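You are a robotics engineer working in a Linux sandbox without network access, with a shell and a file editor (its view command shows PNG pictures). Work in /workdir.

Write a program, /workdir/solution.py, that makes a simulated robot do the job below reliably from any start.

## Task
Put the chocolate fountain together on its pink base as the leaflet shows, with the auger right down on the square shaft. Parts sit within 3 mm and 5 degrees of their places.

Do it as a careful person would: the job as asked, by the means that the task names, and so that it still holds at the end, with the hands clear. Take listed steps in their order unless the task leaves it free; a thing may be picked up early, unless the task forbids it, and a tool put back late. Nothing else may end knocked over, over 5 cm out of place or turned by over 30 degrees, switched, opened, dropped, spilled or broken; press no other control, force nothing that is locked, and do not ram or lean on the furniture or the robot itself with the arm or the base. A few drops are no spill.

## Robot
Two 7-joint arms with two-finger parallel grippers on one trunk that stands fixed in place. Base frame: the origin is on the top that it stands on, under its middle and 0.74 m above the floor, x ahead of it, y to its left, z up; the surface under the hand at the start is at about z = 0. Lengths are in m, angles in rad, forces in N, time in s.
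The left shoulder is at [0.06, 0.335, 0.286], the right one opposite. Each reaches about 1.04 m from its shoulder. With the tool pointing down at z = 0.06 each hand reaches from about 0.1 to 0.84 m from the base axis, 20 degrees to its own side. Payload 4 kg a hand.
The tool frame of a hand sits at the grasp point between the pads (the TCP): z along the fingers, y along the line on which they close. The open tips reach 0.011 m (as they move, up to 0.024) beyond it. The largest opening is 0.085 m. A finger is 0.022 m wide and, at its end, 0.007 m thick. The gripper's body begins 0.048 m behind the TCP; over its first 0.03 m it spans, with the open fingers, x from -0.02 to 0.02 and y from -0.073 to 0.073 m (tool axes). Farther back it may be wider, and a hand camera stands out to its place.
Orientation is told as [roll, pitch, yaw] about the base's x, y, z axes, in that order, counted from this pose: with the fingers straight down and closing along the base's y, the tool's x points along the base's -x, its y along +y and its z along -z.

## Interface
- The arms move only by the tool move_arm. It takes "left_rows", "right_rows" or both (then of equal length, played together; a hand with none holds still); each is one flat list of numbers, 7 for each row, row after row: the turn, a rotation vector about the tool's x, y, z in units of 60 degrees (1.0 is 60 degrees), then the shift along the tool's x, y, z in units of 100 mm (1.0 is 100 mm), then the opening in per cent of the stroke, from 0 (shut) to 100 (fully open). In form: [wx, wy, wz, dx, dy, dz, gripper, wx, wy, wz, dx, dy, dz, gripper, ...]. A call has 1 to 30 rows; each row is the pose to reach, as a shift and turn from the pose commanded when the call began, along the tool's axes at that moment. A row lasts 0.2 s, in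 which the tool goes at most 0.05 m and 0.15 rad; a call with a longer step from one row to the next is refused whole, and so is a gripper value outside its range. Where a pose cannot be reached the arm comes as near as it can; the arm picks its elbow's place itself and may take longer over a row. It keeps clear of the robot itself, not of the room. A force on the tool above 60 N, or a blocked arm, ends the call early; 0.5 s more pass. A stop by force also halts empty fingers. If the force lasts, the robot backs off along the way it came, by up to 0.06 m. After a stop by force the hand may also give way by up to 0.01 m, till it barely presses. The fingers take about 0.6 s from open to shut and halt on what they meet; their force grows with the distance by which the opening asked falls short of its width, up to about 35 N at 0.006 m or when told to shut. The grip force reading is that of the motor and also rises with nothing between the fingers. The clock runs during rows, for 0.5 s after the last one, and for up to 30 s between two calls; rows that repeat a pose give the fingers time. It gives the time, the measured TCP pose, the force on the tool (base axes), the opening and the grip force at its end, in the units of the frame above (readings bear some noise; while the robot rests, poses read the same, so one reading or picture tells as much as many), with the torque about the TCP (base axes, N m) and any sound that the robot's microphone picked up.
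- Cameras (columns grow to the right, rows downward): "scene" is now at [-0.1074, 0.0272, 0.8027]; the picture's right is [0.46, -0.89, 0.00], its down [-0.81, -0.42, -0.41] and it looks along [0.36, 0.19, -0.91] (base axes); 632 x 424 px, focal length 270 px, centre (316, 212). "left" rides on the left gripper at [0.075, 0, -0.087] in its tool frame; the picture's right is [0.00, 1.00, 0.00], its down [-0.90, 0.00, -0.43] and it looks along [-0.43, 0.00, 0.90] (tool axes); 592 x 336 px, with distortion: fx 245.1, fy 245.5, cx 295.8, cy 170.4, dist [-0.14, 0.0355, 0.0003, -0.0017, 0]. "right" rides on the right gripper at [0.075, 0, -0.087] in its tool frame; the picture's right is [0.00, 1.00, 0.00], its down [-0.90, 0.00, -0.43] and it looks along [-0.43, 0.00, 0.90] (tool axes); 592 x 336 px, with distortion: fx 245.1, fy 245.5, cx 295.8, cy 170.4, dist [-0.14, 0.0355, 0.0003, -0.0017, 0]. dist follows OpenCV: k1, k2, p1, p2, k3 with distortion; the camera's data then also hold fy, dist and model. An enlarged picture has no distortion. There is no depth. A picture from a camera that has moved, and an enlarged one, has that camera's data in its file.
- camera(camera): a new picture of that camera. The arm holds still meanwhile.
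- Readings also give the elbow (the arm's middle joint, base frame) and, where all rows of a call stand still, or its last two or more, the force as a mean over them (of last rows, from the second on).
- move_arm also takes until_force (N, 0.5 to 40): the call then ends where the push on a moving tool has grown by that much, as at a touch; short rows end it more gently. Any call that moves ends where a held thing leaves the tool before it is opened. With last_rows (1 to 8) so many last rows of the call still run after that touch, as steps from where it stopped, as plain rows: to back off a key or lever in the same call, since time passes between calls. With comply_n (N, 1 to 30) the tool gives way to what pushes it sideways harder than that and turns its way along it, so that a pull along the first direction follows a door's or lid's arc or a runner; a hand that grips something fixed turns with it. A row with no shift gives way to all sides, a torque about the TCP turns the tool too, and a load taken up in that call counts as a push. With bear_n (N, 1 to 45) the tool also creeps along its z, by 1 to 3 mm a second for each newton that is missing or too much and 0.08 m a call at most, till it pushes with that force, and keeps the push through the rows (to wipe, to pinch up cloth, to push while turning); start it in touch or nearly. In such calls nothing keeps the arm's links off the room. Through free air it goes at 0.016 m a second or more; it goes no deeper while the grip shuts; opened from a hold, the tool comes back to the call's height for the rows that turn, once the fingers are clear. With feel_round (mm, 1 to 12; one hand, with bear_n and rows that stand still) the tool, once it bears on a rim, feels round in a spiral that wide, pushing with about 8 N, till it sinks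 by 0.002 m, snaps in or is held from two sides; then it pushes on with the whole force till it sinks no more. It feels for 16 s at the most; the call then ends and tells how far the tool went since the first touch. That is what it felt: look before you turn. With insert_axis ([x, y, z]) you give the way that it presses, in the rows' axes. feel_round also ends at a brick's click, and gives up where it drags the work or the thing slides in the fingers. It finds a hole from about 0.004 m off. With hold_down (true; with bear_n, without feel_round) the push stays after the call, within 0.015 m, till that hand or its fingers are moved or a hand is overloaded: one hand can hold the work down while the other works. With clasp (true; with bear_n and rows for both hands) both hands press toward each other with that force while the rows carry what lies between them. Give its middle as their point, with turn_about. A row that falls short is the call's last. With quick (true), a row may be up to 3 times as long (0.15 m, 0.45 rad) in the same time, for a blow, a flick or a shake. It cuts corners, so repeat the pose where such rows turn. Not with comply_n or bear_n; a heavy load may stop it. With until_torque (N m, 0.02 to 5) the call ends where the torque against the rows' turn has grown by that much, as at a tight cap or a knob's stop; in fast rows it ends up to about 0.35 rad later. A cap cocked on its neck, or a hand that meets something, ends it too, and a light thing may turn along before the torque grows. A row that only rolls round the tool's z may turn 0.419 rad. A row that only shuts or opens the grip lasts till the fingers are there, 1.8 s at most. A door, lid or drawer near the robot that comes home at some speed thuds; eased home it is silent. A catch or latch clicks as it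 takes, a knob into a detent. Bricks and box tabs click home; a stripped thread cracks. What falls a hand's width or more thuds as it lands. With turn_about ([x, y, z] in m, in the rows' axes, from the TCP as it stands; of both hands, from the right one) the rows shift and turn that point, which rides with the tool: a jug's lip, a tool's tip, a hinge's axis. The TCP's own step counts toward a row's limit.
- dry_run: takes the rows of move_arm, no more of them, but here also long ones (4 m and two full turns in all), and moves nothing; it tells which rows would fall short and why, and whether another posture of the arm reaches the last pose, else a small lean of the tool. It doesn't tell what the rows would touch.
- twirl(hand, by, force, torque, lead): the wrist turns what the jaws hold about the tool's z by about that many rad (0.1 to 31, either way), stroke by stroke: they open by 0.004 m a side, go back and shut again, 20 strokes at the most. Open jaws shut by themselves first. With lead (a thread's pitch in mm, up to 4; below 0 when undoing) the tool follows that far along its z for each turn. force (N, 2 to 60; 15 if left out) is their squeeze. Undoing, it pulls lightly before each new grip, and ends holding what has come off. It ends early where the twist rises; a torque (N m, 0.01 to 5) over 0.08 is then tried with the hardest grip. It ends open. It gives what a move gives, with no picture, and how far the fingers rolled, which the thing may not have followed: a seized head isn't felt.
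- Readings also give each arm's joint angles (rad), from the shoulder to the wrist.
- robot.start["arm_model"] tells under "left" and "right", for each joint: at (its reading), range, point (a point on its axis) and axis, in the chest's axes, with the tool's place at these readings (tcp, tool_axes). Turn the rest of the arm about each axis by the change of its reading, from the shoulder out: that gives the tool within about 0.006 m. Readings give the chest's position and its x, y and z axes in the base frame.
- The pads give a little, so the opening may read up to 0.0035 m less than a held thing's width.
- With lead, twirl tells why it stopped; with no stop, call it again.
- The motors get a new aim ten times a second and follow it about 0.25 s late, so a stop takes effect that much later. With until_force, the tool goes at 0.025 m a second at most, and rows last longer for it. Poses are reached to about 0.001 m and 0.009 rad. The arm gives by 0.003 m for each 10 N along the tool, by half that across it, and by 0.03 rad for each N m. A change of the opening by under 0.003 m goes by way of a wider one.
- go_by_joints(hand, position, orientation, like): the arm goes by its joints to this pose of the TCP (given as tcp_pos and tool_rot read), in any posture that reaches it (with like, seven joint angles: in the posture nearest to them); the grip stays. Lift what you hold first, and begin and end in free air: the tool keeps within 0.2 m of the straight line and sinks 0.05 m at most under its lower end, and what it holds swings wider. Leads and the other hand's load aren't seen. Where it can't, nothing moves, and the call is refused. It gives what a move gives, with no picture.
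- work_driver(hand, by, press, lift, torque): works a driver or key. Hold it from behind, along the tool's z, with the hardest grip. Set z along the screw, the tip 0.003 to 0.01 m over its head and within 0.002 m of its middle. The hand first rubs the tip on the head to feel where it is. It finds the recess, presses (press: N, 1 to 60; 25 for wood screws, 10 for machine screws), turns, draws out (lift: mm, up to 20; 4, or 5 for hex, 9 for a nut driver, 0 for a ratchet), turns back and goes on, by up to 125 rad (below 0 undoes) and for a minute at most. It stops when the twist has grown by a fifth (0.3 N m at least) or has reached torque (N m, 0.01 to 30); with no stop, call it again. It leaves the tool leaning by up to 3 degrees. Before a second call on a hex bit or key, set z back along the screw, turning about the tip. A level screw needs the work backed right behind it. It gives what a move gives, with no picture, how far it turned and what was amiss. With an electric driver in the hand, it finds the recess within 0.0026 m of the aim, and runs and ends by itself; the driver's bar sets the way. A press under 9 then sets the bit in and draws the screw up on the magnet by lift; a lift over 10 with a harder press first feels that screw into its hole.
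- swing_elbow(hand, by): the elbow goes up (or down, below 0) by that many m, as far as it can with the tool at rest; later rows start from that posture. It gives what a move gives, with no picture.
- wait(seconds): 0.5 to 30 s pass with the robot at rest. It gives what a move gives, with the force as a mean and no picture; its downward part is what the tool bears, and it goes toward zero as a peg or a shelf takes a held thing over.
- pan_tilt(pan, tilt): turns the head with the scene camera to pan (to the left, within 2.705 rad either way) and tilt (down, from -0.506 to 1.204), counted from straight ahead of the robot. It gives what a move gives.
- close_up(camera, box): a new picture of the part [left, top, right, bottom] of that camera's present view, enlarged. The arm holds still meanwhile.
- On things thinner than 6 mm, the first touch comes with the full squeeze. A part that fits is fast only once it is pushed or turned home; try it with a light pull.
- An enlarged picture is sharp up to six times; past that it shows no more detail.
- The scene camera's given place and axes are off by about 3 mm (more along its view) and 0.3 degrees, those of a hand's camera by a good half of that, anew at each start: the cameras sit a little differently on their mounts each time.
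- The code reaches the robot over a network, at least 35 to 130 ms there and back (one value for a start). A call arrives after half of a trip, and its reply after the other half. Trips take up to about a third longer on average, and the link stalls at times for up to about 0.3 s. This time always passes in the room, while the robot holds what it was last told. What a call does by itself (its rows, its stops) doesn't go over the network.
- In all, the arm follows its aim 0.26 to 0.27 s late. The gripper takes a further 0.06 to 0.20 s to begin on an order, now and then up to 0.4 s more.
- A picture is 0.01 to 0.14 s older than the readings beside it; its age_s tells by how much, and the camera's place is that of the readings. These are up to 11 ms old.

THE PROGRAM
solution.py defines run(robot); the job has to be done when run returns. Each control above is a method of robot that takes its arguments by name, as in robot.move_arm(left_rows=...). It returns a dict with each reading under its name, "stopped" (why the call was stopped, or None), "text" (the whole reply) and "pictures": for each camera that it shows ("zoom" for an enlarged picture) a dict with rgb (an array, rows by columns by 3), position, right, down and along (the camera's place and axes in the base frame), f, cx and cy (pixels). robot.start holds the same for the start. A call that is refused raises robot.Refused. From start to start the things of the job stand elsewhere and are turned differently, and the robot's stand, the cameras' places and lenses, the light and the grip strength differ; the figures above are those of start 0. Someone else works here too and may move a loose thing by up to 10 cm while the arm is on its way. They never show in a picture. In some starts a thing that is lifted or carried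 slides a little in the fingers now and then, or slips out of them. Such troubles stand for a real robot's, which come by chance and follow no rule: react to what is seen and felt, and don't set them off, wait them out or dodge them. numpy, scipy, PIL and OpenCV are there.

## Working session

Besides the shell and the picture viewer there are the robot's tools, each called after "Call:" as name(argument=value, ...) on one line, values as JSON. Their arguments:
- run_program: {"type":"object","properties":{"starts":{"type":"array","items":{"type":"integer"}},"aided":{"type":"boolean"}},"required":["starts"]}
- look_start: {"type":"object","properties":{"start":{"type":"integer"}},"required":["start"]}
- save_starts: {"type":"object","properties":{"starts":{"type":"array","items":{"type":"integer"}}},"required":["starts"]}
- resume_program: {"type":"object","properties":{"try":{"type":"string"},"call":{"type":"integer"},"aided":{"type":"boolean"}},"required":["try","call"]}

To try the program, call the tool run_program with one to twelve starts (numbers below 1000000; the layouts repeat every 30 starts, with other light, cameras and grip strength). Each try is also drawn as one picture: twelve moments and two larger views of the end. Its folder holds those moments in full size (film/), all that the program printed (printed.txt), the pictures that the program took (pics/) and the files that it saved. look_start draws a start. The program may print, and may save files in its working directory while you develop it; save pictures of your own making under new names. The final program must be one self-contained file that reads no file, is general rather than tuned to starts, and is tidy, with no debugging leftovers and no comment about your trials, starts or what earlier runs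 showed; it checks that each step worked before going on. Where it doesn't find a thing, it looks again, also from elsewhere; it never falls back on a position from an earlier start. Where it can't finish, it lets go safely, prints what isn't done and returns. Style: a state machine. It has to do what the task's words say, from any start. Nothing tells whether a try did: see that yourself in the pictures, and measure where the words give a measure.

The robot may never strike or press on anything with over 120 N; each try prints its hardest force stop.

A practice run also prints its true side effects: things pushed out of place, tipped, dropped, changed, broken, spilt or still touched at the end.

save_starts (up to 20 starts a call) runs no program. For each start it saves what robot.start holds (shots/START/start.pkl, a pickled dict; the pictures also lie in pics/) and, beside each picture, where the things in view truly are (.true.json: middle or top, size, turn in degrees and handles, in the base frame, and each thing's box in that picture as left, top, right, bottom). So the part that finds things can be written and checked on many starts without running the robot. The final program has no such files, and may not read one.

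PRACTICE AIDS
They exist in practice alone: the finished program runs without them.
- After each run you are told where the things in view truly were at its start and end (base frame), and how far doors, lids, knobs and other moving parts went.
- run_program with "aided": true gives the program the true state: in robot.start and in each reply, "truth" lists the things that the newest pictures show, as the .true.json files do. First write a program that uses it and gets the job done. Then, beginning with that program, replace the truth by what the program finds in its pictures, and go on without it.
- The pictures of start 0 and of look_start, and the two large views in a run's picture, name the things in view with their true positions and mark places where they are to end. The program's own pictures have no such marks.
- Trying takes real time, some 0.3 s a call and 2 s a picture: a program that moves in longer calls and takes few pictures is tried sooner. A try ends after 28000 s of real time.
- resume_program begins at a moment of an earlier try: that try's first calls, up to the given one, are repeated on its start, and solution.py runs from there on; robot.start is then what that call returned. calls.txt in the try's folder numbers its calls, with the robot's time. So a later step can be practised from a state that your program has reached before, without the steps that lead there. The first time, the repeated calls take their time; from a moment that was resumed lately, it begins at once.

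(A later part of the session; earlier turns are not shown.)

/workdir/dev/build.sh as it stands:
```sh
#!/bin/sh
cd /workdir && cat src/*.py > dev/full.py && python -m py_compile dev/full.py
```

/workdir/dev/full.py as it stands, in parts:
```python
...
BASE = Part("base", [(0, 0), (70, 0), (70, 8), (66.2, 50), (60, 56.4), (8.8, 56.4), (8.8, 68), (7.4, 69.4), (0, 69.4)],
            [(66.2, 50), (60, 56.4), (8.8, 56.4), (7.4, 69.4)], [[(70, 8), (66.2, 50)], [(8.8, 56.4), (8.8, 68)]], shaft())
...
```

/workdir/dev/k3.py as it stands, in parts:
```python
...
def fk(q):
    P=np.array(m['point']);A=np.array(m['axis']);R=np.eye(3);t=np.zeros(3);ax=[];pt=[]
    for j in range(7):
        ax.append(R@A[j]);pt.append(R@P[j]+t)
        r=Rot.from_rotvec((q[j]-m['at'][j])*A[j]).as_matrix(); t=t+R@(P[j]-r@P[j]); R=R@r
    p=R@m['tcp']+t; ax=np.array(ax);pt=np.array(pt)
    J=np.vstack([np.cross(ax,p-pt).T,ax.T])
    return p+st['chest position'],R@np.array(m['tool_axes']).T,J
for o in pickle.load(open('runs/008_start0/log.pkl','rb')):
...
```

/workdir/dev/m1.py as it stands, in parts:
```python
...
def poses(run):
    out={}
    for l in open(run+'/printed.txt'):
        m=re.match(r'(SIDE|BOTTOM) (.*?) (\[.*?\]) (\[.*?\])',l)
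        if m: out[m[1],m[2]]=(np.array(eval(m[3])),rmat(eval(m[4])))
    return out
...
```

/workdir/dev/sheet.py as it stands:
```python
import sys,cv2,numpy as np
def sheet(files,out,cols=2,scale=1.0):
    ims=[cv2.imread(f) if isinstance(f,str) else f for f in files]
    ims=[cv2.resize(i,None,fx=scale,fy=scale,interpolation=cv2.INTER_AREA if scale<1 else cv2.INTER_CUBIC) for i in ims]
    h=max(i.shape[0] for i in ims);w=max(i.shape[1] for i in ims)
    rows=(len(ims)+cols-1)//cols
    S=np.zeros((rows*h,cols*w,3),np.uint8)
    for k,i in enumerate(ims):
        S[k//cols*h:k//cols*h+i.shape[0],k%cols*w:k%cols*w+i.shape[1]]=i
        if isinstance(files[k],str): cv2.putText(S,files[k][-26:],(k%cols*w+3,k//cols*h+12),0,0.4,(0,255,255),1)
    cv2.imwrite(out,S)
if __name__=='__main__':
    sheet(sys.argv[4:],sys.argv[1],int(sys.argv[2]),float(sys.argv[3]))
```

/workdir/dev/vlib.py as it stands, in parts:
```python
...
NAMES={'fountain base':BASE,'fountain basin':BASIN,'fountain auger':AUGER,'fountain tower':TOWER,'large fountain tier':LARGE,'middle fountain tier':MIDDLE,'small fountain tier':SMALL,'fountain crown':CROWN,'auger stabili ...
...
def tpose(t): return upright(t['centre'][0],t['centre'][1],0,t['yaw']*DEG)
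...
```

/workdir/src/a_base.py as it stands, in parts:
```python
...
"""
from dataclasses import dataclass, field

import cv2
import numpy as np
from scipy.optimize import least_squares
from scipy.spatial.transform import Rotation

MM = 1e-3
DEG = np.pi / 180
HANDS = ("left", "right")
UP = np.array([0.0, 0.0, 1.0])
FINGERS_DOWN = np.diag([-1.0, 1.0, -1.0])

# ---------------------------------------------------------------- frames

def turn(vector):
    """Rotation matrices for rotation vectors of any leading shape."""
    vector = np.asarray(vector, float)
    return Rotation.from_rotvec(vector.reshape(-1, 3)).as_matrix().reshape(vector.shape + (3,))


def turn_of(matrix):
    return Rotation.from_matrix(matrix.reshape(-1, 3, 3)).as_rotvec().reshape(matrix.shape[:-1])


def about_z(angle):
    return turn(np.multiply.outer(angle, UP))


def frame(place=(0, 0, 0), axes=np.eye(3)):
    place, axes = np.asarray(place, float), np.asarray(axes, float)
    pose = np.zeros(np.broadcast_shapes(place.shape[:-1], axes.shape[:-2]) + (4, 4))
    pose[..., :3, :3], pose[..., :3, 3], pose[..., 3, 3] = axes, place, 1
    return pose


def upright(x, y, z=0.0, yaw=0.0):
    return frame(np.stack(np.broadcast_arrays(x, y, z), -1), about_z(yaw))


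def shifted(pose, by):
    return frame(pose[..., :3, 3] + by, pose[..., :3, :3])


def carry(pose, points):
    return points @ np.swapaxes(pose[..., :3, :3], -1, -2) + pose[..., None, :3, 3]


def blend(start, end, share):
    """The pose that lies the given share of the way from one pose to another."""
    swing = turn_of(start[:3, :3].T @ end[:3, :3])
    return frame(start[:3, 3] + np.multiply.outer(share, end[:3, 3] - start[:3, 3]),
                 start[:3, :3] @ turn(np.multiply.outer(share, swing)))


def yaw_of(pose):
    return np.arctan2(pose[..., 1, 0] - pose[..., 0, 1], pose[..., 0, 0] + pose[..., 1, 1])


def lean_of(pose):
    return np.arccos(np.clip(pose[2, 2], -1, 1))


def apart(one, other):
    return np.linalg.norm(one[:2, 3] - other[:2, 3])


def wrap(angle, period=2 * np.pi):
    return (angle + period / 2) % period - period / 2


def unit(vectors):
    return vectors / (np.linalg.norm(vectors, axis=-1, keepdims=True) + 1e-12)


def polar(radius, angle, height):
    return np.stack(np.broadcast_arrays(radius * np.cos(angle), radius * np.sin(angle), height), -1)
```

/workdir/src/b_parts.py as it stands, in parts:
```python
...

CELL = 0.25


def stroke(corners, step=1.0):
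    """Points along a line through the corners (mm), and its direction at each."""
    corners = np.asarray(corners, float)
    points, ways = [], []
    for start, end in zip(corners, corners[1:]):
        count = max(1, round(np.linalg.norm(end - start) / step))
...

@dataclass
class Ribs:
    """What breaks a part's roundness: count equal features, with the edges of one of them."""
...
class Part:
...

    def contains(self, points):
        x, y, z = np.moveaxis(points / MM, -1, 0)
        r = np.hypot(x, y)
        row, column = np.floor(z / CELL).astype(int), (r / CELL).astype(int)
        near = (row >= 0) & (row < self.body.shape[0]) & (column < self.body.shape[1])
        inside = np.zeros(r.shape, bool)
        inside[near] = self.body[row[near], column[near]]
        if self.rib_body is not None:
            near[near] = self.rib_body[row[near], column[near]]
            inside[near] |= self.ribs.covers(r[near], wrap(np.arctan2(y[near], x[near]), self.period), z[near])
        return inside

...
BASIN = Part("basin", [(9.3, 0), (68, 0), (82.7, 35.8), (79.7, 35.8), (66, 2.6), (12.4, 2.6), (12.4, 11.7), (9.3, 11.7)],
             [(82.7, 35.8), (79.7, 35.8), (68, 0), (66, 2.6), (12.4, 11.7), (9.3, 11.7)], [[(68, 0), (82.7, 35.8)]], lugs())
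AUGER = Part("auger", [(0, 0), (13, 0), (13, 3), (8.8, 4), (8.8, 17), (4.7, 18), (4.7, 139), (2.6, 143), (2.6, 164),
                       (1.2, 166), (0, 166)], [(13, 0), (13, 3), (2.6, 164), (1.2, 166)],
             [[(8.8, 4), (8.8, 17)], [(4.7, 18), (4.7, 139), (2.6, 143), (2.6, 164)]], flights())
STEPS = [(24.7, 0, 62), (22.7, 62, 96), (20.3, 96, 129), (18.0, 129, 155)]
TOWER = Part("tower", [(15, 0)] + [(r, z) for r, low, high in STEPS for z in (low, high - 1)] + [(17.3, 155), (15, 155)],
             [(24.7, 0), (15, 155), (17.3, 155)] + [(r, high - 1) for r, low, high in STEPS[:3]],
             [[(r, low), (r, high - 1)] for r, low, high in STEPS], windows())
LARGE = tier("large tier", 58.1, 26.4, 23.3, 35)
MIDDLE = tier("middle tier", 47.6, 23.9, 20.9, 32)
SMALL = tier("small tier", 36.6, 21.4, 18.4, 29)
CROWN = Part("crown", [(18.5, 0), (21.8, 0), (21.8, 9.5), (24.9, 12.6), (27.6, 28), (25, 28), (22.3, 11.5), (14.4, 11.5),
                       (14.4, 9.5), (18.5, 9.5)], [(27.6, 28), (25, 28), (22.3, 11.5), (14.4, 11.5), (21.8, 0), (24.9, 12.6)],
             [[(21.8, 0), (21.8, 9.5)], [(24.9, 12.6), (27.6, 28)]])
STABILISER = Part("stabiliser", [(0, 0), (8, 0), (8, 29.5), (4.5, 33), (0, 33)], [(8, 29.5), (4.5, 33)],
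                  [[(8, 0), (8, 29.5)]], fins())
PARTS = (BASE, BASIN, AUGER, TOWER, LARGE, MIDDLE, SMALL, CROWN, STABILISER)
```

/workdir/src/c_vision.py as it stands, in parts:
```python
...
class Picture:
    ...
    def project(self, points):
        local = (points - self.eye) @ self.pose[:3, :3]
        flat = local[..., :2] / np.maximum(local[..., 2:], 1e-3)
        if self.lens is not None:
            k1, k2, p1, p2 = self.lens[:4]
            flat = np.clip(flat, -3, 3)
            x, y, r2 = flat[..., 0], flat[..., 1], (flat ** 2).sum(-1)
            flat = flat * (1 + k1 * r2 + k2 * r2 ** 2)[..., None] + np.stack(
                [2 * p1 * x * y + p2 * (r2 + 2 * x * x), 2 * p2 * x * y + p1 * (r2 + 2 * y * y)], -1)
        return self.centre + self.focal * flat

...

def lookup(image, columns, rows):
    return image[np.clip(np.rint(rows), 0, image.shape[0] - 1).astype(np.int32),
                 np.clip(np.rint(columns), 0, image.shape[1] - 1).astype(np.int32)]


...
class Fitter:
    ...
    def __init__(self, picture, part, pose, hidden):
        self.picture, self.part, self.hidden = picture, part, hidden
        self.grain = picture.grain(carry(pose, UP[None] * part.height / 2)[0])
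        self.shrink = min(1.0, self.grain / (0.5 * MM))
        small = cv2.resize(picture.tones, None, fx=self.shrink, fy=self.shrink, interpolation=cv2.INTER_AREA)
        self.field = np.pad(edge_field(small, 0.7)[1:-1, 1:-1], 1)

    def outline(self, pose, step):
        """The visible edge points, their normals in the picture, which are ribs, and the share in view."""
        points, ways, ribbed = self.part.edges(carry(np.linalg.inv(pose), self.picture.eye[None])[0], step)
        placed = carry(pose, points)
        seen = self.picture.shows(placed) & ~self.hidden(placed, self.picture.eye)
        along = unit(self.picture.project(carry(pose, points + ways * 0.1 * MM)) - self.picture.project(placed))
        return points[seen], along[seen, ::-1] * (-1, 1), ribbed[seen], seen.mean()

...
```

View /workdir/pics/a.png

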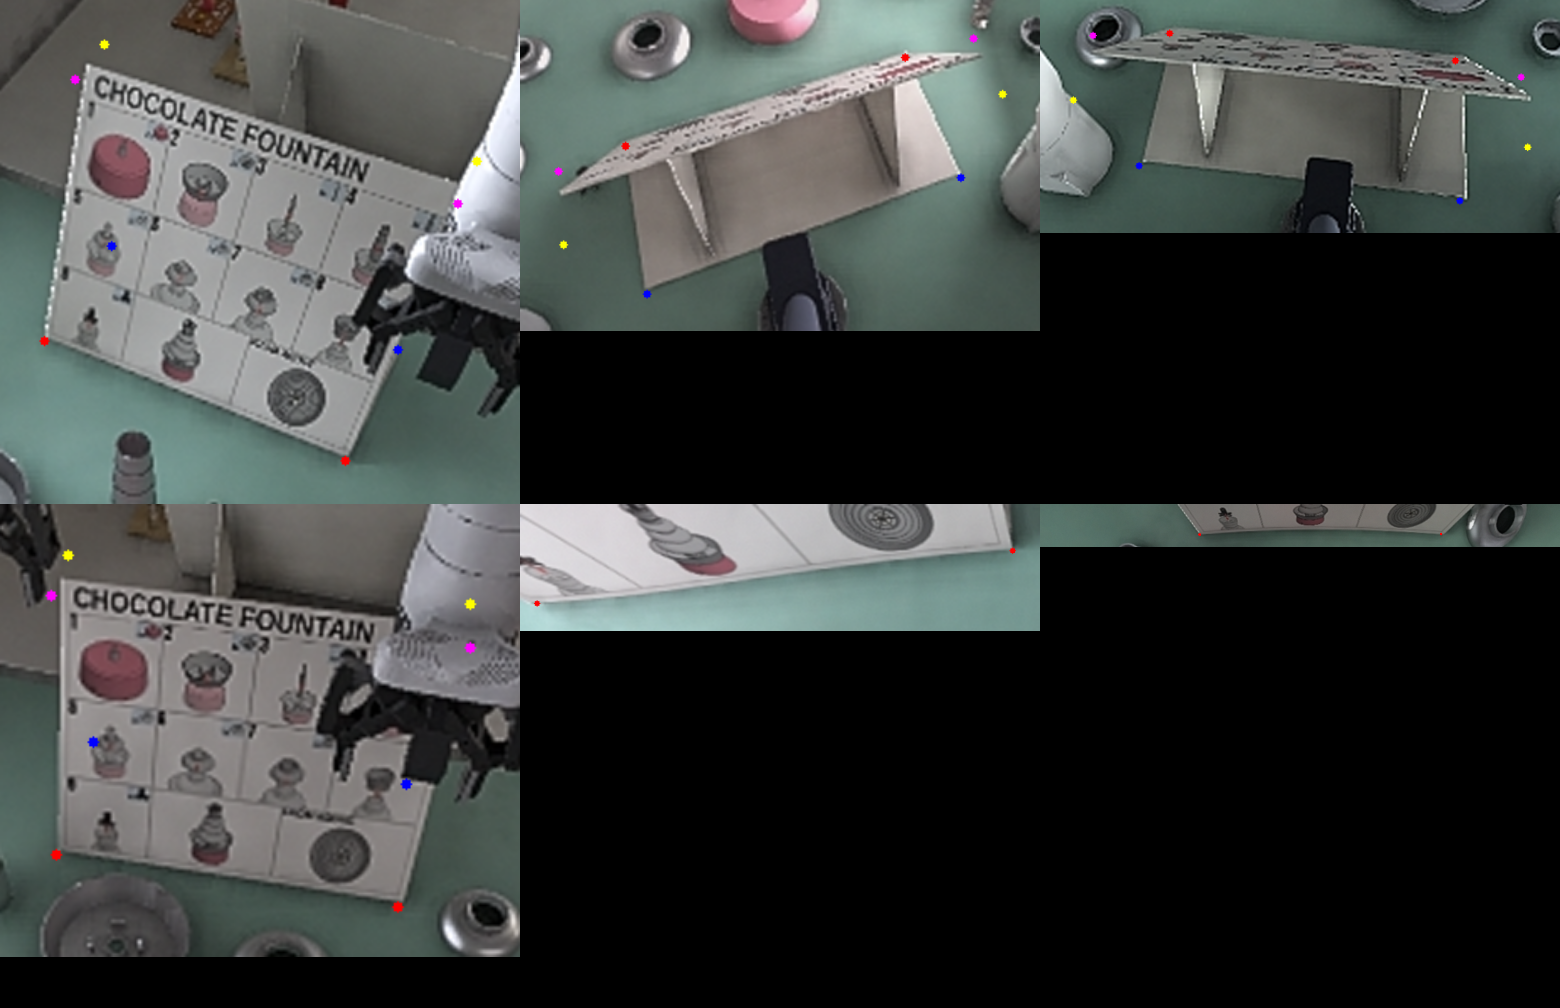

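```bash
cd /workdir && python - <<'E'
s=open('src/a_base.py').read()
s=s.replace("from dataclasses import dataclass, field\n","from dataclasses import dataclass\nfrom functools import lru_cache\n").replace("from scipy.spatial.transform","from scipy.sparse.csgraph import shortest_path\nfrom scipy.spatial.transform")
s=s.replace("def blend(start","def local(pose, points):\n    return (points - pose[..., None, :3, 3]) @ pose[..., :3, :3]\n\n\ndef blend(start")
s=s.replace("def wrap(angle",'''def offset(one, other):
    """How far and by what angle two poses differ."""
    return np.linalg.norm(one[:3, 3] - other[:3, 3]), np.linalg.norm(turn_of(one[:3, :3].T @ other[:3, :3]))


def wrap(angle''')
s=s.replace('''# ---------------------------------------------------------------- frames
''','''class GiveUp(Exception):
    """The job cannot go on."""


# ---------------------------------------------------------------- frames
''')
open('src/a_base.py','w').write(s)
s=open('src/b_parts.py').read()
s=s.replace('''
    def contains(self, points):''','''        air = np.ones((round(self.height / MM) + 2 * AURA, round(self.radius / MM) + AURA), np.uint8)
        for outline in filter(None, (self.section, self.ribs and self.ribs.section)):
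            cv2.fillPoly(air, [np.rint(np.add(outline, (0, AURA))).astype(np.int32)], 0)
        self.aura = cv2.distanceTransform(air, cv2.DIST_L2, cv2.DIST_MASK_PRECISE) * MM
        hull = cv2.approxPolyDP(cv2.convexHull(corners.astype(np.float32)), 2, True)[:, 0]
        self.skin = np.vstack([polar(r, np.linspace(0, 2 * np.pi, 1 + int(r / 4.5), endpoint=False), z)
                               for r, z in np.vstack([hull, stroke(np.vstack([hull, hull[:1]]), 40)[0]])]) * MM

    def middle(self, pose):
        return pose[..., :3, 3] + pose[..., :3, 2] * self.height / 2

    def distance(self, points):
        """How far points in the part's frame are from it, with its ribs taken as going all round."""
        return lookup(self.aura, np.hypot(points[..., 0], points[..., 1]) / MM, points[..., 2] / MM + AURA)

    def contains(self, points):''')
s=s.replace('CELL = 0.25\n','''CELL = 0.25
AURA = 130


def lookup(image, columns, rows):
    return image[np.clip(rows + 0.5, 0, image.shape[0] - 1).astype(np.int32),
                 np.clip(columns + 0.5, 0, image.shape[1] - 1).astype(np.int32)]
''')
s=s.rstrip()+'''


@dataclass(frozen=True)
class Step:
    """One step of the leaflet. Heights are in mm; seat and entry are those of the part's foot above the table."""
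    part: Part
    seat: float          # where it ends
    entry: float         # where it begins to slip over what is there already
    width: float         # between the fingers
    fingertip: float     # the fingers' lowest point above the part's foot
    tilts: tuple         # the least, the best and the greatest angle (degrees) between fingers and axis


STEPS = (Step(BASIN, 56.4, 84, 60.6, 6.5, (0, 0, 45)),
         Step(AUGER, 69.4, 84, 26, 103, (0, 0, 90)),
         Step(TOWER, 59, 235.4, 36, 131, (0, 0, 90)),
         Step(LARGE, 99, 235.4, 53, 24.5, (56, 62, 70)),
         Step(MIDDLE, 136, 235.4, 47, 21.5, (46, 55, 70)),
         Step(SMALL, 172, 235.4, 42.8, 18.5, (0, 0, 65)),
         Step(CROWN, 204.5, 235.4, 55.4, 12, (0, 0, 65)),
         Step(STABILISER, 216, 235.4, 16, 18, (0, 0, 65)))


'''
s=s.replace('STEPS = [(24.7','STOREYS = [(24.7').replace('in STEPS for','in STOREYS for').replace('in STEPS[:3]','in STOREYS[:3]').replace('in STEPS], windows','in STOREYS], windows')
open('src/b_parts.py','w').write(s)
s=open('src/c_vision.py').read()
a=s.index('def lookup');b=s.index('@dataclass\nclass Fit')
s=s[:a]+s[b:]
s=s.replace("carry(pose, UP[None] * part.height / 2)[0]","part.middle(pose)").replace("carry(np.linalg.inv(pose), self.picture.eye[None])[0]","local(pose, self.picture.eye)[0]")
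s=s.replace("        local = (points - self.eye) @ self.pose[:3, :3]\n        flat = local[..., :2] / np.maximum(local[..., 2:], 1e-3)","        seen = (points - self.eye) @ self.pose[:3, :3]\n        flat = seen[..., :2] / np.maximum(seen[..., 2:], 1e-3)")
open('src/c_vision.py','w').write(s)
E
cat > src/d_arm.py <<'E'
# ---------------------------------------------------------------- the arms and the room

STROKE = 0.085
PAD_HALF = 0.011
PAD_BALLS = 16
LINK_BALLS = 12


def tip_reach(opening):
    """How far beyond the TCP the fingers end; they grow longer as they shut."""
    return np.interp(opening, (0.026, 0.04, 0.055, 0.07, STROKE), (0.0225, 0.0215, 0.02, 0.0165, 0.011))


def hand_balls(opening):
    """Balls (x, y, z, radius) in the tool frame that fill pads, finger links, palm, camera and wrist."""
    half, tip = opening / 2, tip_reach(opening)
    balls = [(x, side * (half + 0.004), tip - back, 0.006)
             for side in (1, -1) for x in (0.006, -0.006) for back in (0.006, 0.016, 0.026, 0.036)]
    for side in (1, -1):
        balls += [(0, side * (half + 0.015), tip - 0.045, 0.016), (0, side * (half / 2 + 0.033), -0.06, 0.02),
                  (0, side * 0.04, -0.085, 0.021), (0, side * (half / 2 + 0.006), -0.06, 0.02),
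                  (0.062, side * 0.03, -0.152, 0.023)]
    balls += [(0, 0, -0.073, 0.025), (-0.044, 0, -0.094, 0.017), (-0.044, 0, -0.11, 0.017), (0.085, 0, -0.099, 0.02),
              (0.06, 0, -0.12, 0.016), (0.062, 0, -0.152, 0.023), (0, 0, -0.112, 0.041), (0, 0, -0.145, 0.045)]
    return np.array(balls + [(0, 0, -back, 0.053) for back in (0.185, 0.225, 0.265, 0.31)])


def grasps(step, yaw, tilt):
    """Tool poses in the part's frame, leaning by tilt with the camera uppermost."""
    axes = turn(np.multiply.outer(tilt, (0, 1, 0))) @ FINGERS_DOWN
    corner = polar(PAD_HALF * np.cos(2 * tilt), 0, step.fingertip * MM)
    return upright(0, 0, 0, yaw) @ frame(corner - axes @ (-PAD_HALF, 0, tip_reach(step.width * MM)), axes)


def backed(tool, by):
    return tool @ upright(0, 0, -by)


def from_line(points, start, end):
    way = np.subtract(end, start)
    share = np.clip((points - start) @ way / (way @ way), 0, 1)
    return np.linalg.norm(points - start - share[..., None] * way, axis=-1)


class Arm:
    """One arm's kinematics, for many postures at once."""

    def __init__(self, model, chest):
        self.rest = np.array(model["at"])
        self.low, self.high = np.transpose(model["range"])
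        self.axes, self.points = unit(np.array(model["axis"])), np.add(model["point"], chest)
        self.tool = frame(np.add(model["tcp"], chest), turn(turn_of(np.transpose(model["tool_axes"]))))
        self.foot = self.points[0] * (1, 1, 0)
        self.skews = np.cross(np.eye(3), self.axes[:, None])

    def forward(self, joints):
        """The tool's pose, and a point and the direction of each joint's axis."""
        angles = (joints - self.rest)[..., None, None]
        turns = np.eye(3) + np.sin(angles) * self.skews + (1 - np.cos(angles)) * (self.skews @ self.skews)
        axes, place = np.broadcast_to(np.eye(3), joints.shape[:-1] + (3, 3)), 0.0
        points, ways = [], []
        for index, point in enumerate(self.points):
            points.append(axes @ point + place)
            ways.append(axes @ self.axes[index])
            axes = axes @ turns[..., index, :, :]
            place = points[-1] - axes @ point
        return frame(place, axes) @ self.tool, np.stack(points, -2), np.stack(ways, -2)

    def solve(self, joints, goals, rounds):
        """Steps the postures toward tool poses with the least joint motion; also tells what is left over."""
        for _ in range(rounds):
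            tools, points, ways = self.forward(joints)
            place = tools[..., :3, 3]
            error = np.concatenate([3 * (goals[..., :3, 3] - place),
                                    turn_of(goals[..., :3, :3] @ np.swapaxes(tools[..., :3, :3], -1, -2))], -1)
            slopes = np.concatenate([3 * np.cross(ways, place[..., None, :] - points), ways], -1)
            square = np.swapaxes(slopes, -1, -2) @ slopes + 1e-3 * np.eye(6)
            step = (slopes @ np.linalg.solve(square, error[..., None]))[..., 0]
            step /= np.maximum(abs(step).max(-1, keepdims=True) / 0.5, 1)
            joints = np.clip(joints + step, self.low, self.high)
        return joints, np.linalg.norm(error, axis=-1)

    def track(self, joints, paths):
        """The postures along paths of tool poses, and whether each path can be followed."""
        postures, fine = [], True
        for goals in np.swapaxes(paths, 0, 1):
            joints, left = self.solve(joints, goals, 3)
            postures.append(joints)
            fine = fine & (left < 0.01)
        return np.stack(postures, 1), fine

    def freedom(self, joints):
        """How far a posture is from the nearest joint limit, and from a stretched elbow."""
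        return np.minimum(np.minimum(joints - self.low, self.high - joints).min(-1), joints[..., 3] - 0.3)

    def balls(self, joints, opening):
        """Centres and radii of the balls that fill the hand, the forearm and the upper arm."""
        tools, points, _ = self.forward(joints)
        hand = hand_balls(opening)
        shoulder, elbow, wrist = (points[..., None, index, :] for index in (1, 3, 5))
        share = np.linspace(0, 1, LINK_BALLS // 2, endpoint=False)[:, None]
        centres = [carry(tools, hand[:, :3]), elbow + share[::-1] * (wrist - elbow), shoulder + share * (elbow - shoulder)]
        return np.concatenate(centres, -2), np.append(hand[:, 3], np.full(LINK_BALLS, 0.06))


class Room:
    """What is known of the table and of what stands on it."""

    LEAFLET = np.array([(x, y, z) for x in (-0.21, 0.21) for y, z in ((-0.097, 0), (0.056, 0.265), (0.097, 0))])
    FACES = np.array([(1, 0, 0, 0.21), (-1, 0, 0, 0.21), (0, -0.866, 0.5, 0.085), (0, 0.988, 0.153, 0.096), (0, 0, 1, 0.265)])
    POLE = (((0, 0, 0), (0, 0, 0.17), 0.065), ((0, 0, 0.14), (-0.13, 0, 0.78), 0.04), ((-0.15, 0, 0.8), (-0.1, 0, 0.8), 0.09))

    def __init__(self):
        self.ends = self.far = self.leaflet = None
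        self.poses = {}

    def floor(self):
        """The height under which something not yet found may stand."""
        return 0.27 if self.leaflet is None else 0.17 if len(self.poses) < len(PARTS) else 0.0

    def from_leaflet(self, points):
        if self.leaflet is None:
            return np.ones(points.shape[:-1])
        return (local(self.leaflet, points) @ self.FACES[:, :3].T - self.FACES[:, 3]).max(-1)

    def from_parts(self, points, parts):
        gaps = np.ones(points.shape[:-1])
        for part in parts:
            gaps = np.minimum(gaps, part.distance(local(self.poses[part], points)))
        return gaps

    def distance(self, points, but=()):
        """From everything but the table top and the named parts. Either end of the table may meet a wall."""
        x, y, z = np.moveaxis(points, -1, 0)
        gaps = [y - self.ends[0] + 0.02, self.ends[1] + 0.02 - y, np.maximum(self.far + 0.03 - x, z - 0.33), x + 0.3,
                self.from_leaflet(points), self.from_parts(points, [part for part in self.poses if part not in but])]
        return np.min(gaps + [from_line(points, start, end) - radius for start, end, radius in self.POLE], 0)

    def hides(self, points, eye, but=()):
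        """Whether the leaflet, the pole or a known part stands between points and an eye."""
        hidden = np.zeros(len(points), bool)
        if self.leaflet is not None:
            start, end = (local(self.leaflet, v) @ self.FACES[:, :3].T - self.FACES[:, 3] - 0.004 for v in (points, eye))
            share = start / (start - end + 1e-12)
            hidden |= np.where(start > 0, np.where(end > 0, 2, share), 0).max(1) <= np.where(end > 0, share, 1).min(1)
        for part, pose in self.poses.items():
            if part not in but:
                hidden |= part.hides(local(pose, points), local(pose, eye)[0])
        return hidden


def behind_balls(points, eye, centres, radii):
    way = points - eye
    length = np.linalg.norm(way, axis=1, keepdims=True)
    along = way / length @ (centres - eye).T
    return ((((centres - eye) ** 2).sum(1) - along ** 2 < radii ** 2) & (along > radii) & (along < length)).any(1)


E
cat > src/e_plan.py <<'E'
# ---------------------------------------------------------------- planning

HOVER = 0.09
OVER = 0.014
LIFTS = np.array([0.03, 0.06, 0.1, 0.15, 0.2, 0.3])


def dread(gap, wanted):
    """A cost that grows from nothing at the wanted gap to one at none, and is endless beyond."""
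    return np.where(gap > 0, np.clip(1 - gap / wanted, 0, 1) ** 2, np.inf)


def spread_for(step):
    return min(STROKE, step.width * MM + 0.03)


@dataclass
class Plan:
    """Which hand fetches a part, how it grasps it, and its posture where it hovers before that."""
    hand: str
    grasp: np.ndarray
    joints: np.ndarray
    cost: float


class Planner:
    """Chooses postures and paths by trying many at random."""

    def __init__(self, rig, room):
        self.rig, self.room = rig, room
        self.random = np.random.default_rng(1)

    def parked(self, hand):
        """The posture in which an arm stands upright, out of the way and out of the pictures."""
        return np.array([0, -0.3, 0, 0.85, 0, 0.95, 0])

    def postures(self, hand, tools):
        """A posture for each tool pose, from a random start, and whether it reaches the pose with room to spare."""
        arm = self.rig.arms[hand]
        seeds = self.random.normal((0, 0.5, 0, 1.6, 0, 0.9, 0), (0.5, 0.3, 0.6, 0.3, 0.9, 0.9, 1.4), (len(tools), 7))
        way = tools[:, :3, 3] - arm.foot
        seeds[:, 0] += np.arctan2(way[:, 1], way[:, 0]) * arm.axes[0, 2]
        joints, left = arm.solve(np.clip(seeds, arm.low + 0.3, arm.high - 0.3), tools, 22)
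        return joints, (left < 0.002) & (arm.freedom(joints) > 0.1)

    def from_robot(self, hand, points, other_joints=None):
        """From both arms' columns, and from the other arm where its posture is given."""
        gaps = [from_line(points, arm.foot, arm.foot + 0.3 * UP) - 0.06 for arm in self.rig.arms.values()]
        if other_joints is not None:
            tool, joints, _ = self.rig.arms[other(hand)].forward(other_joints)
            corners = [joints[1], joints[3], joints[5], tool[:3, 3]]
            gaps += [from_line(points, start, end) - radius
                     for start, end, radius in zip(corners, corners[1:], (0.065, 0.065, 0.1))]
        return np.min(gaps, 0)

    def clearance(self, hand, joints, opening, near=(), other_joints=None):
        """The arm's least gap from the room and from the robot, and that from the table and the near parts."""
        centres, radii = self.rig.arms[hand].balls(joints, opening)
        if other_joints is None:
            other_joints = self.rig.joints(other(hand))
        outer = slice(0, -LINK_BALLS // 2)
        gaps = self.room.distance(centres, near) - radii
        gaps[..., outer] = np.minimum(gaps[..., outer], self.from_robot(hand, centres[..., outer, :], other_joints) - radii[outer])
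        palm = slice(PAD_BALLS, -LINK_BALLS - 2)
        folded = np.linalg.norm(centres[..., palm, None, :] - centres[..., None, -LINK_BALLS // 2:, :], axis=-1).min(-1)
        gaps[..., palm] = np.minimum(gaps[..., palm], folded - radii[palm] - 0.06)
        close = np.minimum(centres[..., 2] - self.room.floor(), self.room.from_parts(centres, near)) - radii
        return gaps.min(-1), close[..., PAD_BALLS if near else 0:].min(-1)

    def gap(self, hand, joints):
        return np.minimum(*self.clearance(hand, joints, self.rig.opening(hand)))

    def route(self, hand, goal):
        """Postures between which the empty arm can go straight in its joints, from where it is to the goal."""
        arm, ends = self.rig.arms[hand], np.array([self.rig.joints(hand), goal])
        raised = [arm.solve(ends, shifted(arm.forward(ends)[0], rise * UP), 8)[0] for rise in (0.06, 0.15, 0.28)]
        weights = self.random.dirichlet((1, 1, 0.7), 40)
        between = weights @ np.vstack([ends, self.parked(hand)]) + self.random.normal(0, 0.25, (40, 7))
        nodes = np.vstack([ends] + raised + [between])
        nodes = nodes[(np.arange(len(nodes)) < 2) | ((arm.freedom(nodes) > 0.05) & (self.gap(hand, nodes) > 0.01))]
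        lengths = np.linalg.norm((nodes[:, None] - nodes) * (1, 1, 0.7, 0.8, 0.4, 0.5, 0.2), axis=-1) + 0.1
        start_gap, goal_gap = self.gap(hand, ends) - 0.003

        @lru_cache(None)
        def gaps(one, two):
            share = np.linspace(0, 1, int(lengths[one, two] / 0.03) + 2)[:, None]
            return self.gap(hand, nodes[one] + share * (nodes[two] - nodes[one]))

        def free(one, two, margin):
            gone = np.linspace(0, lengths[one, two], len(gaps(one, two)))
            needed = np.minimum(start_gap + 0.1 * gone if one == 0 else margin, goal_gap + 0.1 * gone[::-1] if two == 1 else margin)
            return (gaps(one, two) >= np.minimum(needed, margin)).all()

        for margin in (0.045, 0.025, 0.01):
            costs = lengths.copy()
            for _ in range(70):
                before = shortest_path(costs, indices=0, return_predecessors=True)[1]
                if before[1] < 0:
                    break
                path = [1]
                while path[0] != 0:
                    path.insert(0, before[path[0]])
                blocked = next((leg for leg in zip(path, path[1:]) if not free(*leg, margin)), None)
                if blocked is None:
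                    return nodes[path]
                costs[blocked] = 0
        return None

    def views(self, hand, point, ranges, slants=(0, 40), count=400):
        """Free postures whose camera sees a point from these ranges and slants; their cameras' poses and costs."""
        draw = self.random.uniform
        tilt = draw(-10, 50, count) * DEG
        axes = about_z(draw(-np.pi, np.pi, count)) @ turn(np.multiply.outer(tilt, (0, 1, 0))) @ FINGERS_DOWN
        sight = unit(np.stack([draw(-0.4, 0.4, count), draw(-0.35, -0.05, count), np.ones(count)], -1))
        eyes = frame(axes=axes) @ self.rig.lenses[hand]
        way = (eyes[:, :3, :3] @ sight[..., None])[..., 0]
        eyes[:, :3, 3] = point - way * draw(*ranges, (count, 1))
        slant = np.arccos(-way[:, 2]) / DEG
        eyes = eyes[(slant > slants[0]) & (slant < slants[1])]
        arm, tools = self.rig.arms[hand], eyes @ np.linalg.inv(self.rig.lenses[hand])
        here = self.rig.joints(hand)
        near, left = arm.solve(np.tile(here, (len(tools), 1)), tools, 22)
        joints, fine = self.postures(hand, tools)
        joints, eyes = np.vstack([near, joints]), np.vstack([eyes, eyes])
        fine = np.append((left < 0.002) & (arm.freedom(near) > 0.1), fine)
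        joints, eyes = joints[fine], eyes[fine]
        costs = 3 * dread(self.gap(hand, joints) - 0.015, 0.04) + dread(arm.freedom(joints), 0.4)
        costs += 0.3 * np.linalg.norm((joints - here) * (1, 1, 1, 1, 0.7, 0.7, 0.3), axis=1)
        fine = np.isfinite(costs)
        return joints[fine], eyes[fine], costs[fine]

    def flights(self, hand, step, start, axis, sweeps, lifts):
        """Paths of a part's pose: lifted, set upright, then carried round the shoulder to above the axis."""
        part, foot = step.part, self.rig.arms[hand].foot
        lean, middle = lean_of(start), part.middle(start)
        ends = np.array([middle[:2], axis[:2, 3]]) - foot[:2]
        radii, angles = np.hypot(*ends.T), np.arctan2(ends[:, 1], ends[:, 0])
        share = np.linspace(0, 1, 19)
        places = foot + polar(np.interp(share, (0, 1), radii), np.interp(share, (0, 1), angles), 0)
        near = np.linalg.norm(places[:, :2] - axis[:2, 3], axis=1) - part.radius - BASIN.radius
        entry = step.entry * MM + OVER
        lifts = np.maximum(lifts, carry(start, part.skin)[:, 2].min() + 0.02 if near[0] > 0 else 0)[:, None]
        feet = lifts + np.maximum(entry - lifts, 0) * np.clip(1 - (near - 0.01) / 0.1, 0, 1)
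        righting = unit(np.cross(start[:3, 2], UP)) * lean
        leans = np.linspace(0, 1, 2 + int(lean / 0.2))
        standing = turn(np.multiply.outer(leans, righting)) @ start[:3, :3]
        halves = abs(standing[:, 2, 2]) * part.height / 2 + np.sin(lean * (1 - leans)) * part.radius
        rises = middle[2] + np.multiply.outer(feet[:, 0] + halves[0] - middle[2], (0, 0.1, 0.3, 0.6))
        legs = [frame(places[0] + rises[..., None] * UP, start[:3, :3]),
                frame(places[0] + (feet[:, :1] + halves)[..., None] * UP, standing),
                frame(places + (feet + part.height / 2)[..., None] * UP, about_z(np.outer(sweeps, share)) @ standing[-1])[:, 1:]]
        return np.concatenate(legs, 1) @ upright(0, 0, -part.height / 2)

    def sweeps(self, hand, step, start, axis, yaw, count):
        """Turns about the vertical for the way to the axis; where a yaw is asked for, those that end in it."""
        foot = self.rig.arms[hand].foot
        one, two = (np.arctan2(*(pose[:3, 3] - foot)[1::-1]) for pose in (start, axis))
        sweeps = (two - one) * self.random.uniform(0, 1, count) + self.random.normal(0, 0.9, count)
        if yaw is not None:
            sweeps += wrap(yaw - yaw_of(start) - sweeps, np.pi / 2)
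        return sweeps

    def delivery_costs(self, hand, step, joints, grasp, flights, stack, other_joints):
        """What it costs to carry a part along each flight, lower it and draw back; endless where that can't be done."""
        arm, part = self.rig.arms[hand], step.part
        last = flights[:, -1:]
        down = shifted(last, np.multiply.outer(step.seat * MM - last[:, 0, 2, 3], np.linspace(0.2, 1, 5))[..., None] * UP)
        tools = np.concatenate([flights, down], 1) @ grasp[:, None]
        postures, fine = arm.track(joints, np.concatenate([tools, backed(tools[:, -1:], np.array([0.5, 1]) * HOVER)], 1))
        costs = np.where(fine, 3 * dread(arm.freedom(postures).min(1) - 0.08, 0.35), np.inf)
        costs += 0.12 * np.linalg.norm(np.diff(postures, axis=1) * (1, 1, 1, 1, 1, 1, 0.4), axis=-1).sum(1)
        costs += 3 * np.clip(abs(np.diff(postures, axis=1)).max((1, 2)) - 0.3, 0, None) + 4 * flights[:, 4, 2, 3]
        for batch in np.array_split(np.argsort(costs)[:min(160, np.isfinite(costs).sum())], 4):
            if len(batch):
                near = tuple(stack) + (part,)
                far, close = self.clearance(hand, postures[batch], step.width * MM + 0.006, near, other_joints, part)
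                skin = carry(flights[batch, 4:], part.skin)
                load = np.minimum(self.room.distance(skin, near), self.from_robot(hand, skin, other_joints)).min((1, 2))
                passing = self.room.from_parts(skin, stack).min((1, 2))
                costs[batch] += (4 * dread(far.min(1) - 0.003, 0.03) + 2 * dread(close.min(1) - 0.001, 0.008)
                                 + 4 * dread(load - 0.008, 0.03) + dread(passing - 0.006, 0.006) - 100)
        return np.where(costs < -50, costs + 100, np.inf)
E

```

```text
(no output)
```

```bash
cd /workdir && python - <<'E'
s=open('src/e_plan.py').read()
a=s.index('    def from_robot');b=s.index('    def gap(')
s=s[:a]+'''    def from_robot(self, hand, points, rested):
        """From both arms' columns and from the other arm, as it stands or at rest."""
        tool, joints, _ = self.rig.arms[other(hand)].forward(REST if rested else self.rig.joints(other(hand)))
        corners = [joints[1], joints[3], joints[5], tool[:3, 3]]
        limbs = list(zip(corners, corners[1:], (0.065, 0.065, 0.1)))
        limbs += [(arm.foot, arm.foot + 0.3 * UP, 0.06) for arm in self.rig.arms.values()]
        return np.min([from_line(points, start, end) - radius for start, end, radius in limbs], 0)

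    def clearance(self, hand, joints, opening, near=(), gone=(), rested=False):
        """The arm's least gap from room and robot, and that from the table and from the parts it works on."""
        centres, radii = self.rig.arms[hand].balls(joints, opening)
        gaps = self.room.distance(centres, near + gone)
        upper = len(radii) - LINK_BALLS // 2
        gaps[..., :upper] = np.minimum(gaps[..., :upper], self.from_robot(hand, centres[..., :upper, :], rested))
        palm = slice(PAD_BALLS, -LINK_BALLS - 2)
        folded = np.linalg.norm(centres[..., palm, None, :] - centres[..., None, upper:, :], axis=-1).min(-1)
        gaps[..., palm] = np.minimum(gaps[..., palm], folded - radii[-1])
        close = np.minimum(centres[..., 2] - self.room.floor(), self.room.from_parts(centres, near)) - radii
        return (gaps - radii).min(-1), close[..., PAD_BALLS if near else 0:].min(-1)

'''+s[b:]
a=s.index('    def parked');b=s.index('    def postures')
s=s[:a]+s[b:]
s=s.replace("self.parked(hand)","REST").replace("LIFTS =","REST = np.array([0, -0.3, 0, 0.85, 0, 0.95, 0])\nLIFTS =")
a=s.index('    def delivery_costs')
s=s[:a]+'''    def deliveries(self, hand, step, joints, grasp, start, target, stack):
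        """Draws a way for each posture and grasp. Gives the part's flights, and what each costs up to the hand's retreat."""
        arm, part = self.rig.arms[hand], step.part
        flights = self.flights(hand, step, start, target.pose, self.sweeps(hand, start, target, len(joints)),
                               self.random.choice(LIFTS, len(joints), p=(0.25, 0.25, 0.15, 0.15, 0.1, 0.1)))
        last = flights[:, -1:]
        drops = np.multiply.outer(step.seat * MM - last[:, 0, 2, 3], np.linspace(0.2, 1, 5))
        tools = np.concatenate([flights, shifted(last, drops[..., None] * UP)], 1) @ grasp[:, None]
        postures, fine = arm.track(joints, np.concatenate([tools, backed(tools[:, -1:], np.array([0.5, 1]) * HOVER)], 1))
        strides = np.diff(postures, axis=1) * (1, 1, 1, 1, 1, 1, 0.4)
        rough = (3 * dread(arm.freedom(postures).min(1) - 0.08, 0.35) + 0.12 * np.linalg.norm(strides, axis=-1).sum(1)
                 + 3 * np.maximum(abs(strides).max((1, 2)) - 0.3, 0) + 3 * flights[:, 4, 2, 3])
        if part is AUGER:
            rough += dread(arm.high[6] - abs(postures[:, -3, 6]), 1.2) * 3
        rough[~fine] = np.inf
        costs = np.full(len(joints), np.inf)
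        best = np.argsort(rough)[:np.isfinite(rough).sum()]
        for batch in (best[first:first + 40] for first in range(0, len(best), 40)):
            if costs.min() < rough[batch[0]] + 0.3:
                break
            far, close = self.clearance(hand, postures[batch], step.width * MM + 0.008, stack, (part,), True)
            skin = carry(flights[batch, 4:], part.skin)
            load = np.minimum(self.room.distance(skin, stack + (part,)), self.from_robot(hand, skin, True))
            costs[batch] = (rough[batch] + 4 * dread(far.min(1) - 0.003, 0.03) + dread(close.min(1), 0.008)
                            + 4 * dread(load.min((1, 2)) - 0.008, 0.03)
                            + dread(self.room.from_parts(skin, stack).min((1, 2)) - 0.006, 0.006))
        return flights, costs

    def delivery(self, hand, step, grasp, target, stack):
        """The best flight for the part that the hand holds, or None."""
        joints, start = self.rig.joints(hand), self.rig.tool(hand) @ np.linalg.inv(grasp)
        flights, costs = self.deliveries(hand, step, np.tile(joints, (150, 1)), np.tile(grasp, (150, 1, 1)), start, target, stack)
        return flights[costs.argmin()] if np.isfinite(costs.min()) else None

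    def fetch(self, hand, step, target, stack, count):
        """The best way that this hand has of grasping the part such that it can also put it on."""
        arm, part, start = self.rig.arms[hand], step.part, self.room.poses[step.part]
        least, best, most = np.array(step.tilts) * DEG
        tilts = np.where(self.random.random(count) < 0.3, best, self.random.uniform(least, most, count))
        yaws = self.random.uniform(-np.pi, np.pi, count)
        grasp = grasps(step, yaws - wrap(yaws, part.period) if part is BASIN else yaws, tilts)
        balls = hand_balls(spread_for(step))
        centres = carry(start @ grasp, balls[:, :3])
        free = (np.minimum(self.room.distance(centres, (part,)), centres[..., 2]) > balls[:, 3]).all(1)
        grasp, tilts = grasp[free], tilts[free]
        joints, fine = self.postures(hand, start @ grasp)
        grasp, tilts = grasp[fine], tilts[fine]
        postures, fine = arm.track(joints[fine], backed((start @ grasp)[:, None], np.linspace(0, HOVER, 4)))
        far, close = self.clearance(hand, postures, spread_for(step), (part,) + (stack if target.holds(start) else ()), (), True)
        costs = (4 * dread(far.min(1) - 0.003, 0.03) + dread(close.min(1), 0.008) + 1.2 * abs(tilts - best)
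                 + 3 * dread(arm.freedom(postures).min(1) - 0.08, 0.35))
        costs[~fine] = np.inf
        if not np.isfinite(costs).any():
            return Plan(hand, None, None, np.inf)
        odds = np.exp(costs.min() - costs)
        drawn = self.random.choice(len(costs), count // 2, p=odds / odds.sum())
        totals = costs[drawn] + self.deliveries(hand, step, postures[drawn, 0], grasp[drawn], start, target, stack)[1]
        choice = drawn[totals.argmin()]
        return Plan(hand, grasp[choice], postures[choice, -1], totals.min())


'''
s=s.replace('''    def sweeps(self, hand, step, start, axis, yaw, count):
        """Turns about the vertical for the way to the axis; where a yaw is asked for, those that end in it."""''','''    def sweeps(self, hand, start, target, count):
        """Random turns about the vertical for the way to the target; where that is keyed, such as end in its yaw."""''').replace("for pose in (start, axis))","for pose in (start, target.pose))").replace('''        if yaw is not None:
            sweeps += wrap(yaw - yaw_of(start) - sweeps, np.pi / 2)''','''        if target.keyed:
            sweeps += wrap(yaw_of(target.pose) - yaw_of(stood_up(start)) - sweeps, np.pi / 2)''')
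s=s.replace('''@dataclass
class Plan:''','''def righting(pose):
    return unit(np.cross(pose[:3, 2], UP)) * lean_of(pose)


def stood_up(pose):
    return frame(pose[:3, 3], turn(righting(pose)) @ pose[:3, :3])


@dataclass
class Target:
    """Where a part is to sit, and whether its yaw matters (in quarter turns)."""
    pose: np.ndarray
    keyed: bool

    def holds(self, pose):
        return apart(pose, self.pose) < 0.04 and pose[2, 3] > 0.04


@dataclass
class Plan:''').replace("        righting = unit(np.cross(start[:3, 2], UP)) * lean\n","").replace("outer(leans, righting))","outer(leans, righting(start)))")
open('src/e_plan.py','w').write(s)
s=open('src/a_base.py').read()
s=s.replace('''class GiveUp''','''def other(hand):
    return HANDS[1 - HANDS.index(hand)]


class GiveUp''')
open('src/a_base.py','w').write(s)
E
dev/build.sh
cat >> dev/vlib.py <<'E'
def layout(s):
    T={}
    for c in ('left','right','scene'):
        for t in json.load(open(f'/workdir/shots/{s}/pics/000_{c}.true.json'))['things']:
            if t['centre'][0]<.8: T[t['name']]=t
    return T
E
python -c "
import sys;sys.path.insert(0,'dev')
from vlib import *
for s in range(20):
    T=layout(s); print(s,[n for n in list(NAMES)+['leaflet'] if n not in T],[n for n in T if n not in NAMES and n!='leaflet'], T['leaflet']['centre'][:2],T['fountain base']['centre'][:2])
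"
cat > dev/p1.py <<'E'
from vlib import *
class FakeRig:
    def __init__(s,st):
        s.arms={h:Arm(st['arm_model'][h],st['chest position']) for h in HANDS}; s.q={h:REST.copy() for h in HANDS}
    def joints(s,h): return s.q[h]
    def opening(s,h): return .085
for s in map(int,sys.argv[1:]):
    st=pickle.load(open(f'shots/{s}/start.pkl','rb')); T=layout(s); rig=FakeRig(st); room=Room()
    room.leaflet=tpose(T['leaflet']); room.poses={p:tpose(T[n]) for n,p in NAMES.items() if n in T}; room.floor=lambda:0
    ys=[p[1,3] for p in room.poses.values()]; mid=(max(ys)+min(ys))/2; room.ends=(min(mid-.6,-.4),max(.4,mid+.6)); room.far=.73
    pl=Planner(rig,room); stack=(BASE,); B=room.poses[BASE]
    for step in STEPS:
        if step.part not in room.poses: continue
        t=time.time(); tg=Target(shifted(B,UP*step.seat*MM),step.part in (AUGER,))
        ps=[pl.fetch(h,step,tg,stack,700) for h in HANDS]; p=min(ps,key=lambda p:p.cost); t=time.time()-t
        if np.isfinite(p.cost):
            t2=time.time(); r=pl.route(p.hand,p.joints); t2=time.time()-t2
            print(s,f'{step.part.name:12}',room.poses[step.part][:2,3],np.array([q.cost for q in ps]).round(1),p.hand,f'tilt {180-lean_of(p.grasp)/DEG:.0f}',p.joints.round(1),f't {t:.1f} route',None if r is None else len(r),f'{t2:.1f}')
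        else: print(s,step.part.name,room.poses[step.part][:2,3],'NO PLAN')
        room.poses[step.part]=tg.pose; stack+=(step.part,)
E
OMP_NUM_THREADS=1 python dev/p1.py 0 11
```

```text
0 [] [] [0.599, 0.272] [0.147, 0.201]
1 [] [] [0.578, 0.083] [0.303, 0.123]
2 ['fountain crown'] [] [0.585, 0.209] [0.243, 0.269]
3 ['fountain auger'] [] [0.574, 0.119] [0.15, 0.152]
4 [] [] [0.543, 0.119] [0.224, 0.008]
5 [] [] [0.581, -0.139] [0.175, -0.168]
6 ['fountain crown'] [] [0.567, 0.009] [0.276, 0.145]
7 [] [] [0.577, 0.068] [0.267, 0.04]
8 ['fountain auger'] [] [0.567, 0.246] [0.263, 0.202]
9 [] [] [0.571, -0.002] [0.178, -0.139]
10 [] [] [0.532, -0.062] [0.212, -0.056]
11 [] [] [0.194, -0.028] [0.438, -0.059]
12 [] [] [0.582, -0.085] [0.243, -0.105]
13 ['fountain auger'] [] [0.539, 0.155] [0.192, 0.038]
14 [] [] [0.58, 0.057] [0.153, 0.117]
15 ['fountain tower'] [] [0.482, 0.142] [0.252, 0.213]
16 [] [] [0.165, 0.034] [0.451, 0.1]
17 [] [] [0.561, 0.022] [0.302, 0.013]
18 [] [] [0.528, -0.143] [0.155, -0.04]
19 ['fountain tower'] [] [0.559, 0.075] [0.3, 0.01]
0 basin        [0.224 0.433] [4.4 inf] left tilt 34 [-1.4  0.7 -0.5  2.   0.   1.   2.6] t 4.7 route 3 0.3
0 auger        [0.376 0.555] [3.7 2.7] right tilt 67 [ 0.6  1.3 -1.   1.2  0.8  0.   0.4] t 2.4 route 2 0.2
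0 tower        [0.307 0.249] [2.6 1.3] right tilt 13 [ 1.   0.6 -0.4  1.2  0.3  1.1 -0.2] t 2.1 route 2 0.3
0 large tier   [0.26  0.042] [0.9 1.2] left tilt 59 [-0.3  1.1 -0.8  1.7 -0.1  1.1  2.2] t 2.0 route 3 0.1
0 middle tier  [ 0.295 -0.145] [0.5 1.1] left tilt 55 [ 0.2  1.1 -0.5  1.4 -0.5  1.1  2.2] t 2.2 route 3 0.1
0 small tier   [ 0.114 -0.229] [3.4 3.8] left tilt 41 [ 0.5  0.8 -0.9  2.1 -0.1  0.   1.1] t 2.6 route 2 0.1
0 crown        [0.175 0.661] [1.3 inf] left tilt 13 [-1.9  0.9 -1.1  1.8  0.7  1.3  2.4] t 1.3 route 3 0.1
0 stabiliser   [0.351 0.171] [0.9 0.5] right tilt 1 [ 1.3  0.8  0.5  1.2 -0.4  1.2 -2.3] t 2.1 route 2 0.2
11 basin        [ 0.499 -0.308] [1.5 0.3] right tilt 0 [-0.5  0.8 -0.9  1.8 -2.4 -1.   1.9] t 2.2 route 3 0.5
11 auger        [ 0.325 -0.364] [1.2 1.2] left tilt 21 [ 1.2  0.8  0.1  1.  -0.2  1.   0.5] t 2.6 route 2 0.0
11 tower        [ 0.347 -0.55 ] [3.7 0.6] right tilt 6 [-1.1  0.1 -0.6  2.   0.1  1.  -0.3] t 3.2 route 2 0.3
11 large tier   [0.424 0.135] [0.7 inf] left tilt 62 [-0.2  1.2 -0.2  1.2 -0.5  1.6  2.6] t 1.4 route 3 0.0
11 middle tier  [0.298 0.367] [0.6 3.4] left tilt 55 [ 0.7  1.   0.5  1.6  0.   1.5 -2.6] t 2.5 route 2 0.0
11 small tier   [0.453 0.32 ] [0.4 2.3] left tilt 0 [ 0.8  0.6  1.1  2.  -0.7  1.   1.9] t 3.3 route 2 0.0
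11 crown        [ 0.265 -0.434] [1.8 1.2] right tilt 24 [-1.2  0.6 -0.7  2.   0.2  1.   2.5] t 2.5 route 2 0.3
11 stabiliser   [0.242 0.235] [3.4 1.5] right tilt 11 [ 1.5  1.   0.4  0.9 -0.2  1.5 -2.3] t 2.7 route 3 0.4
```

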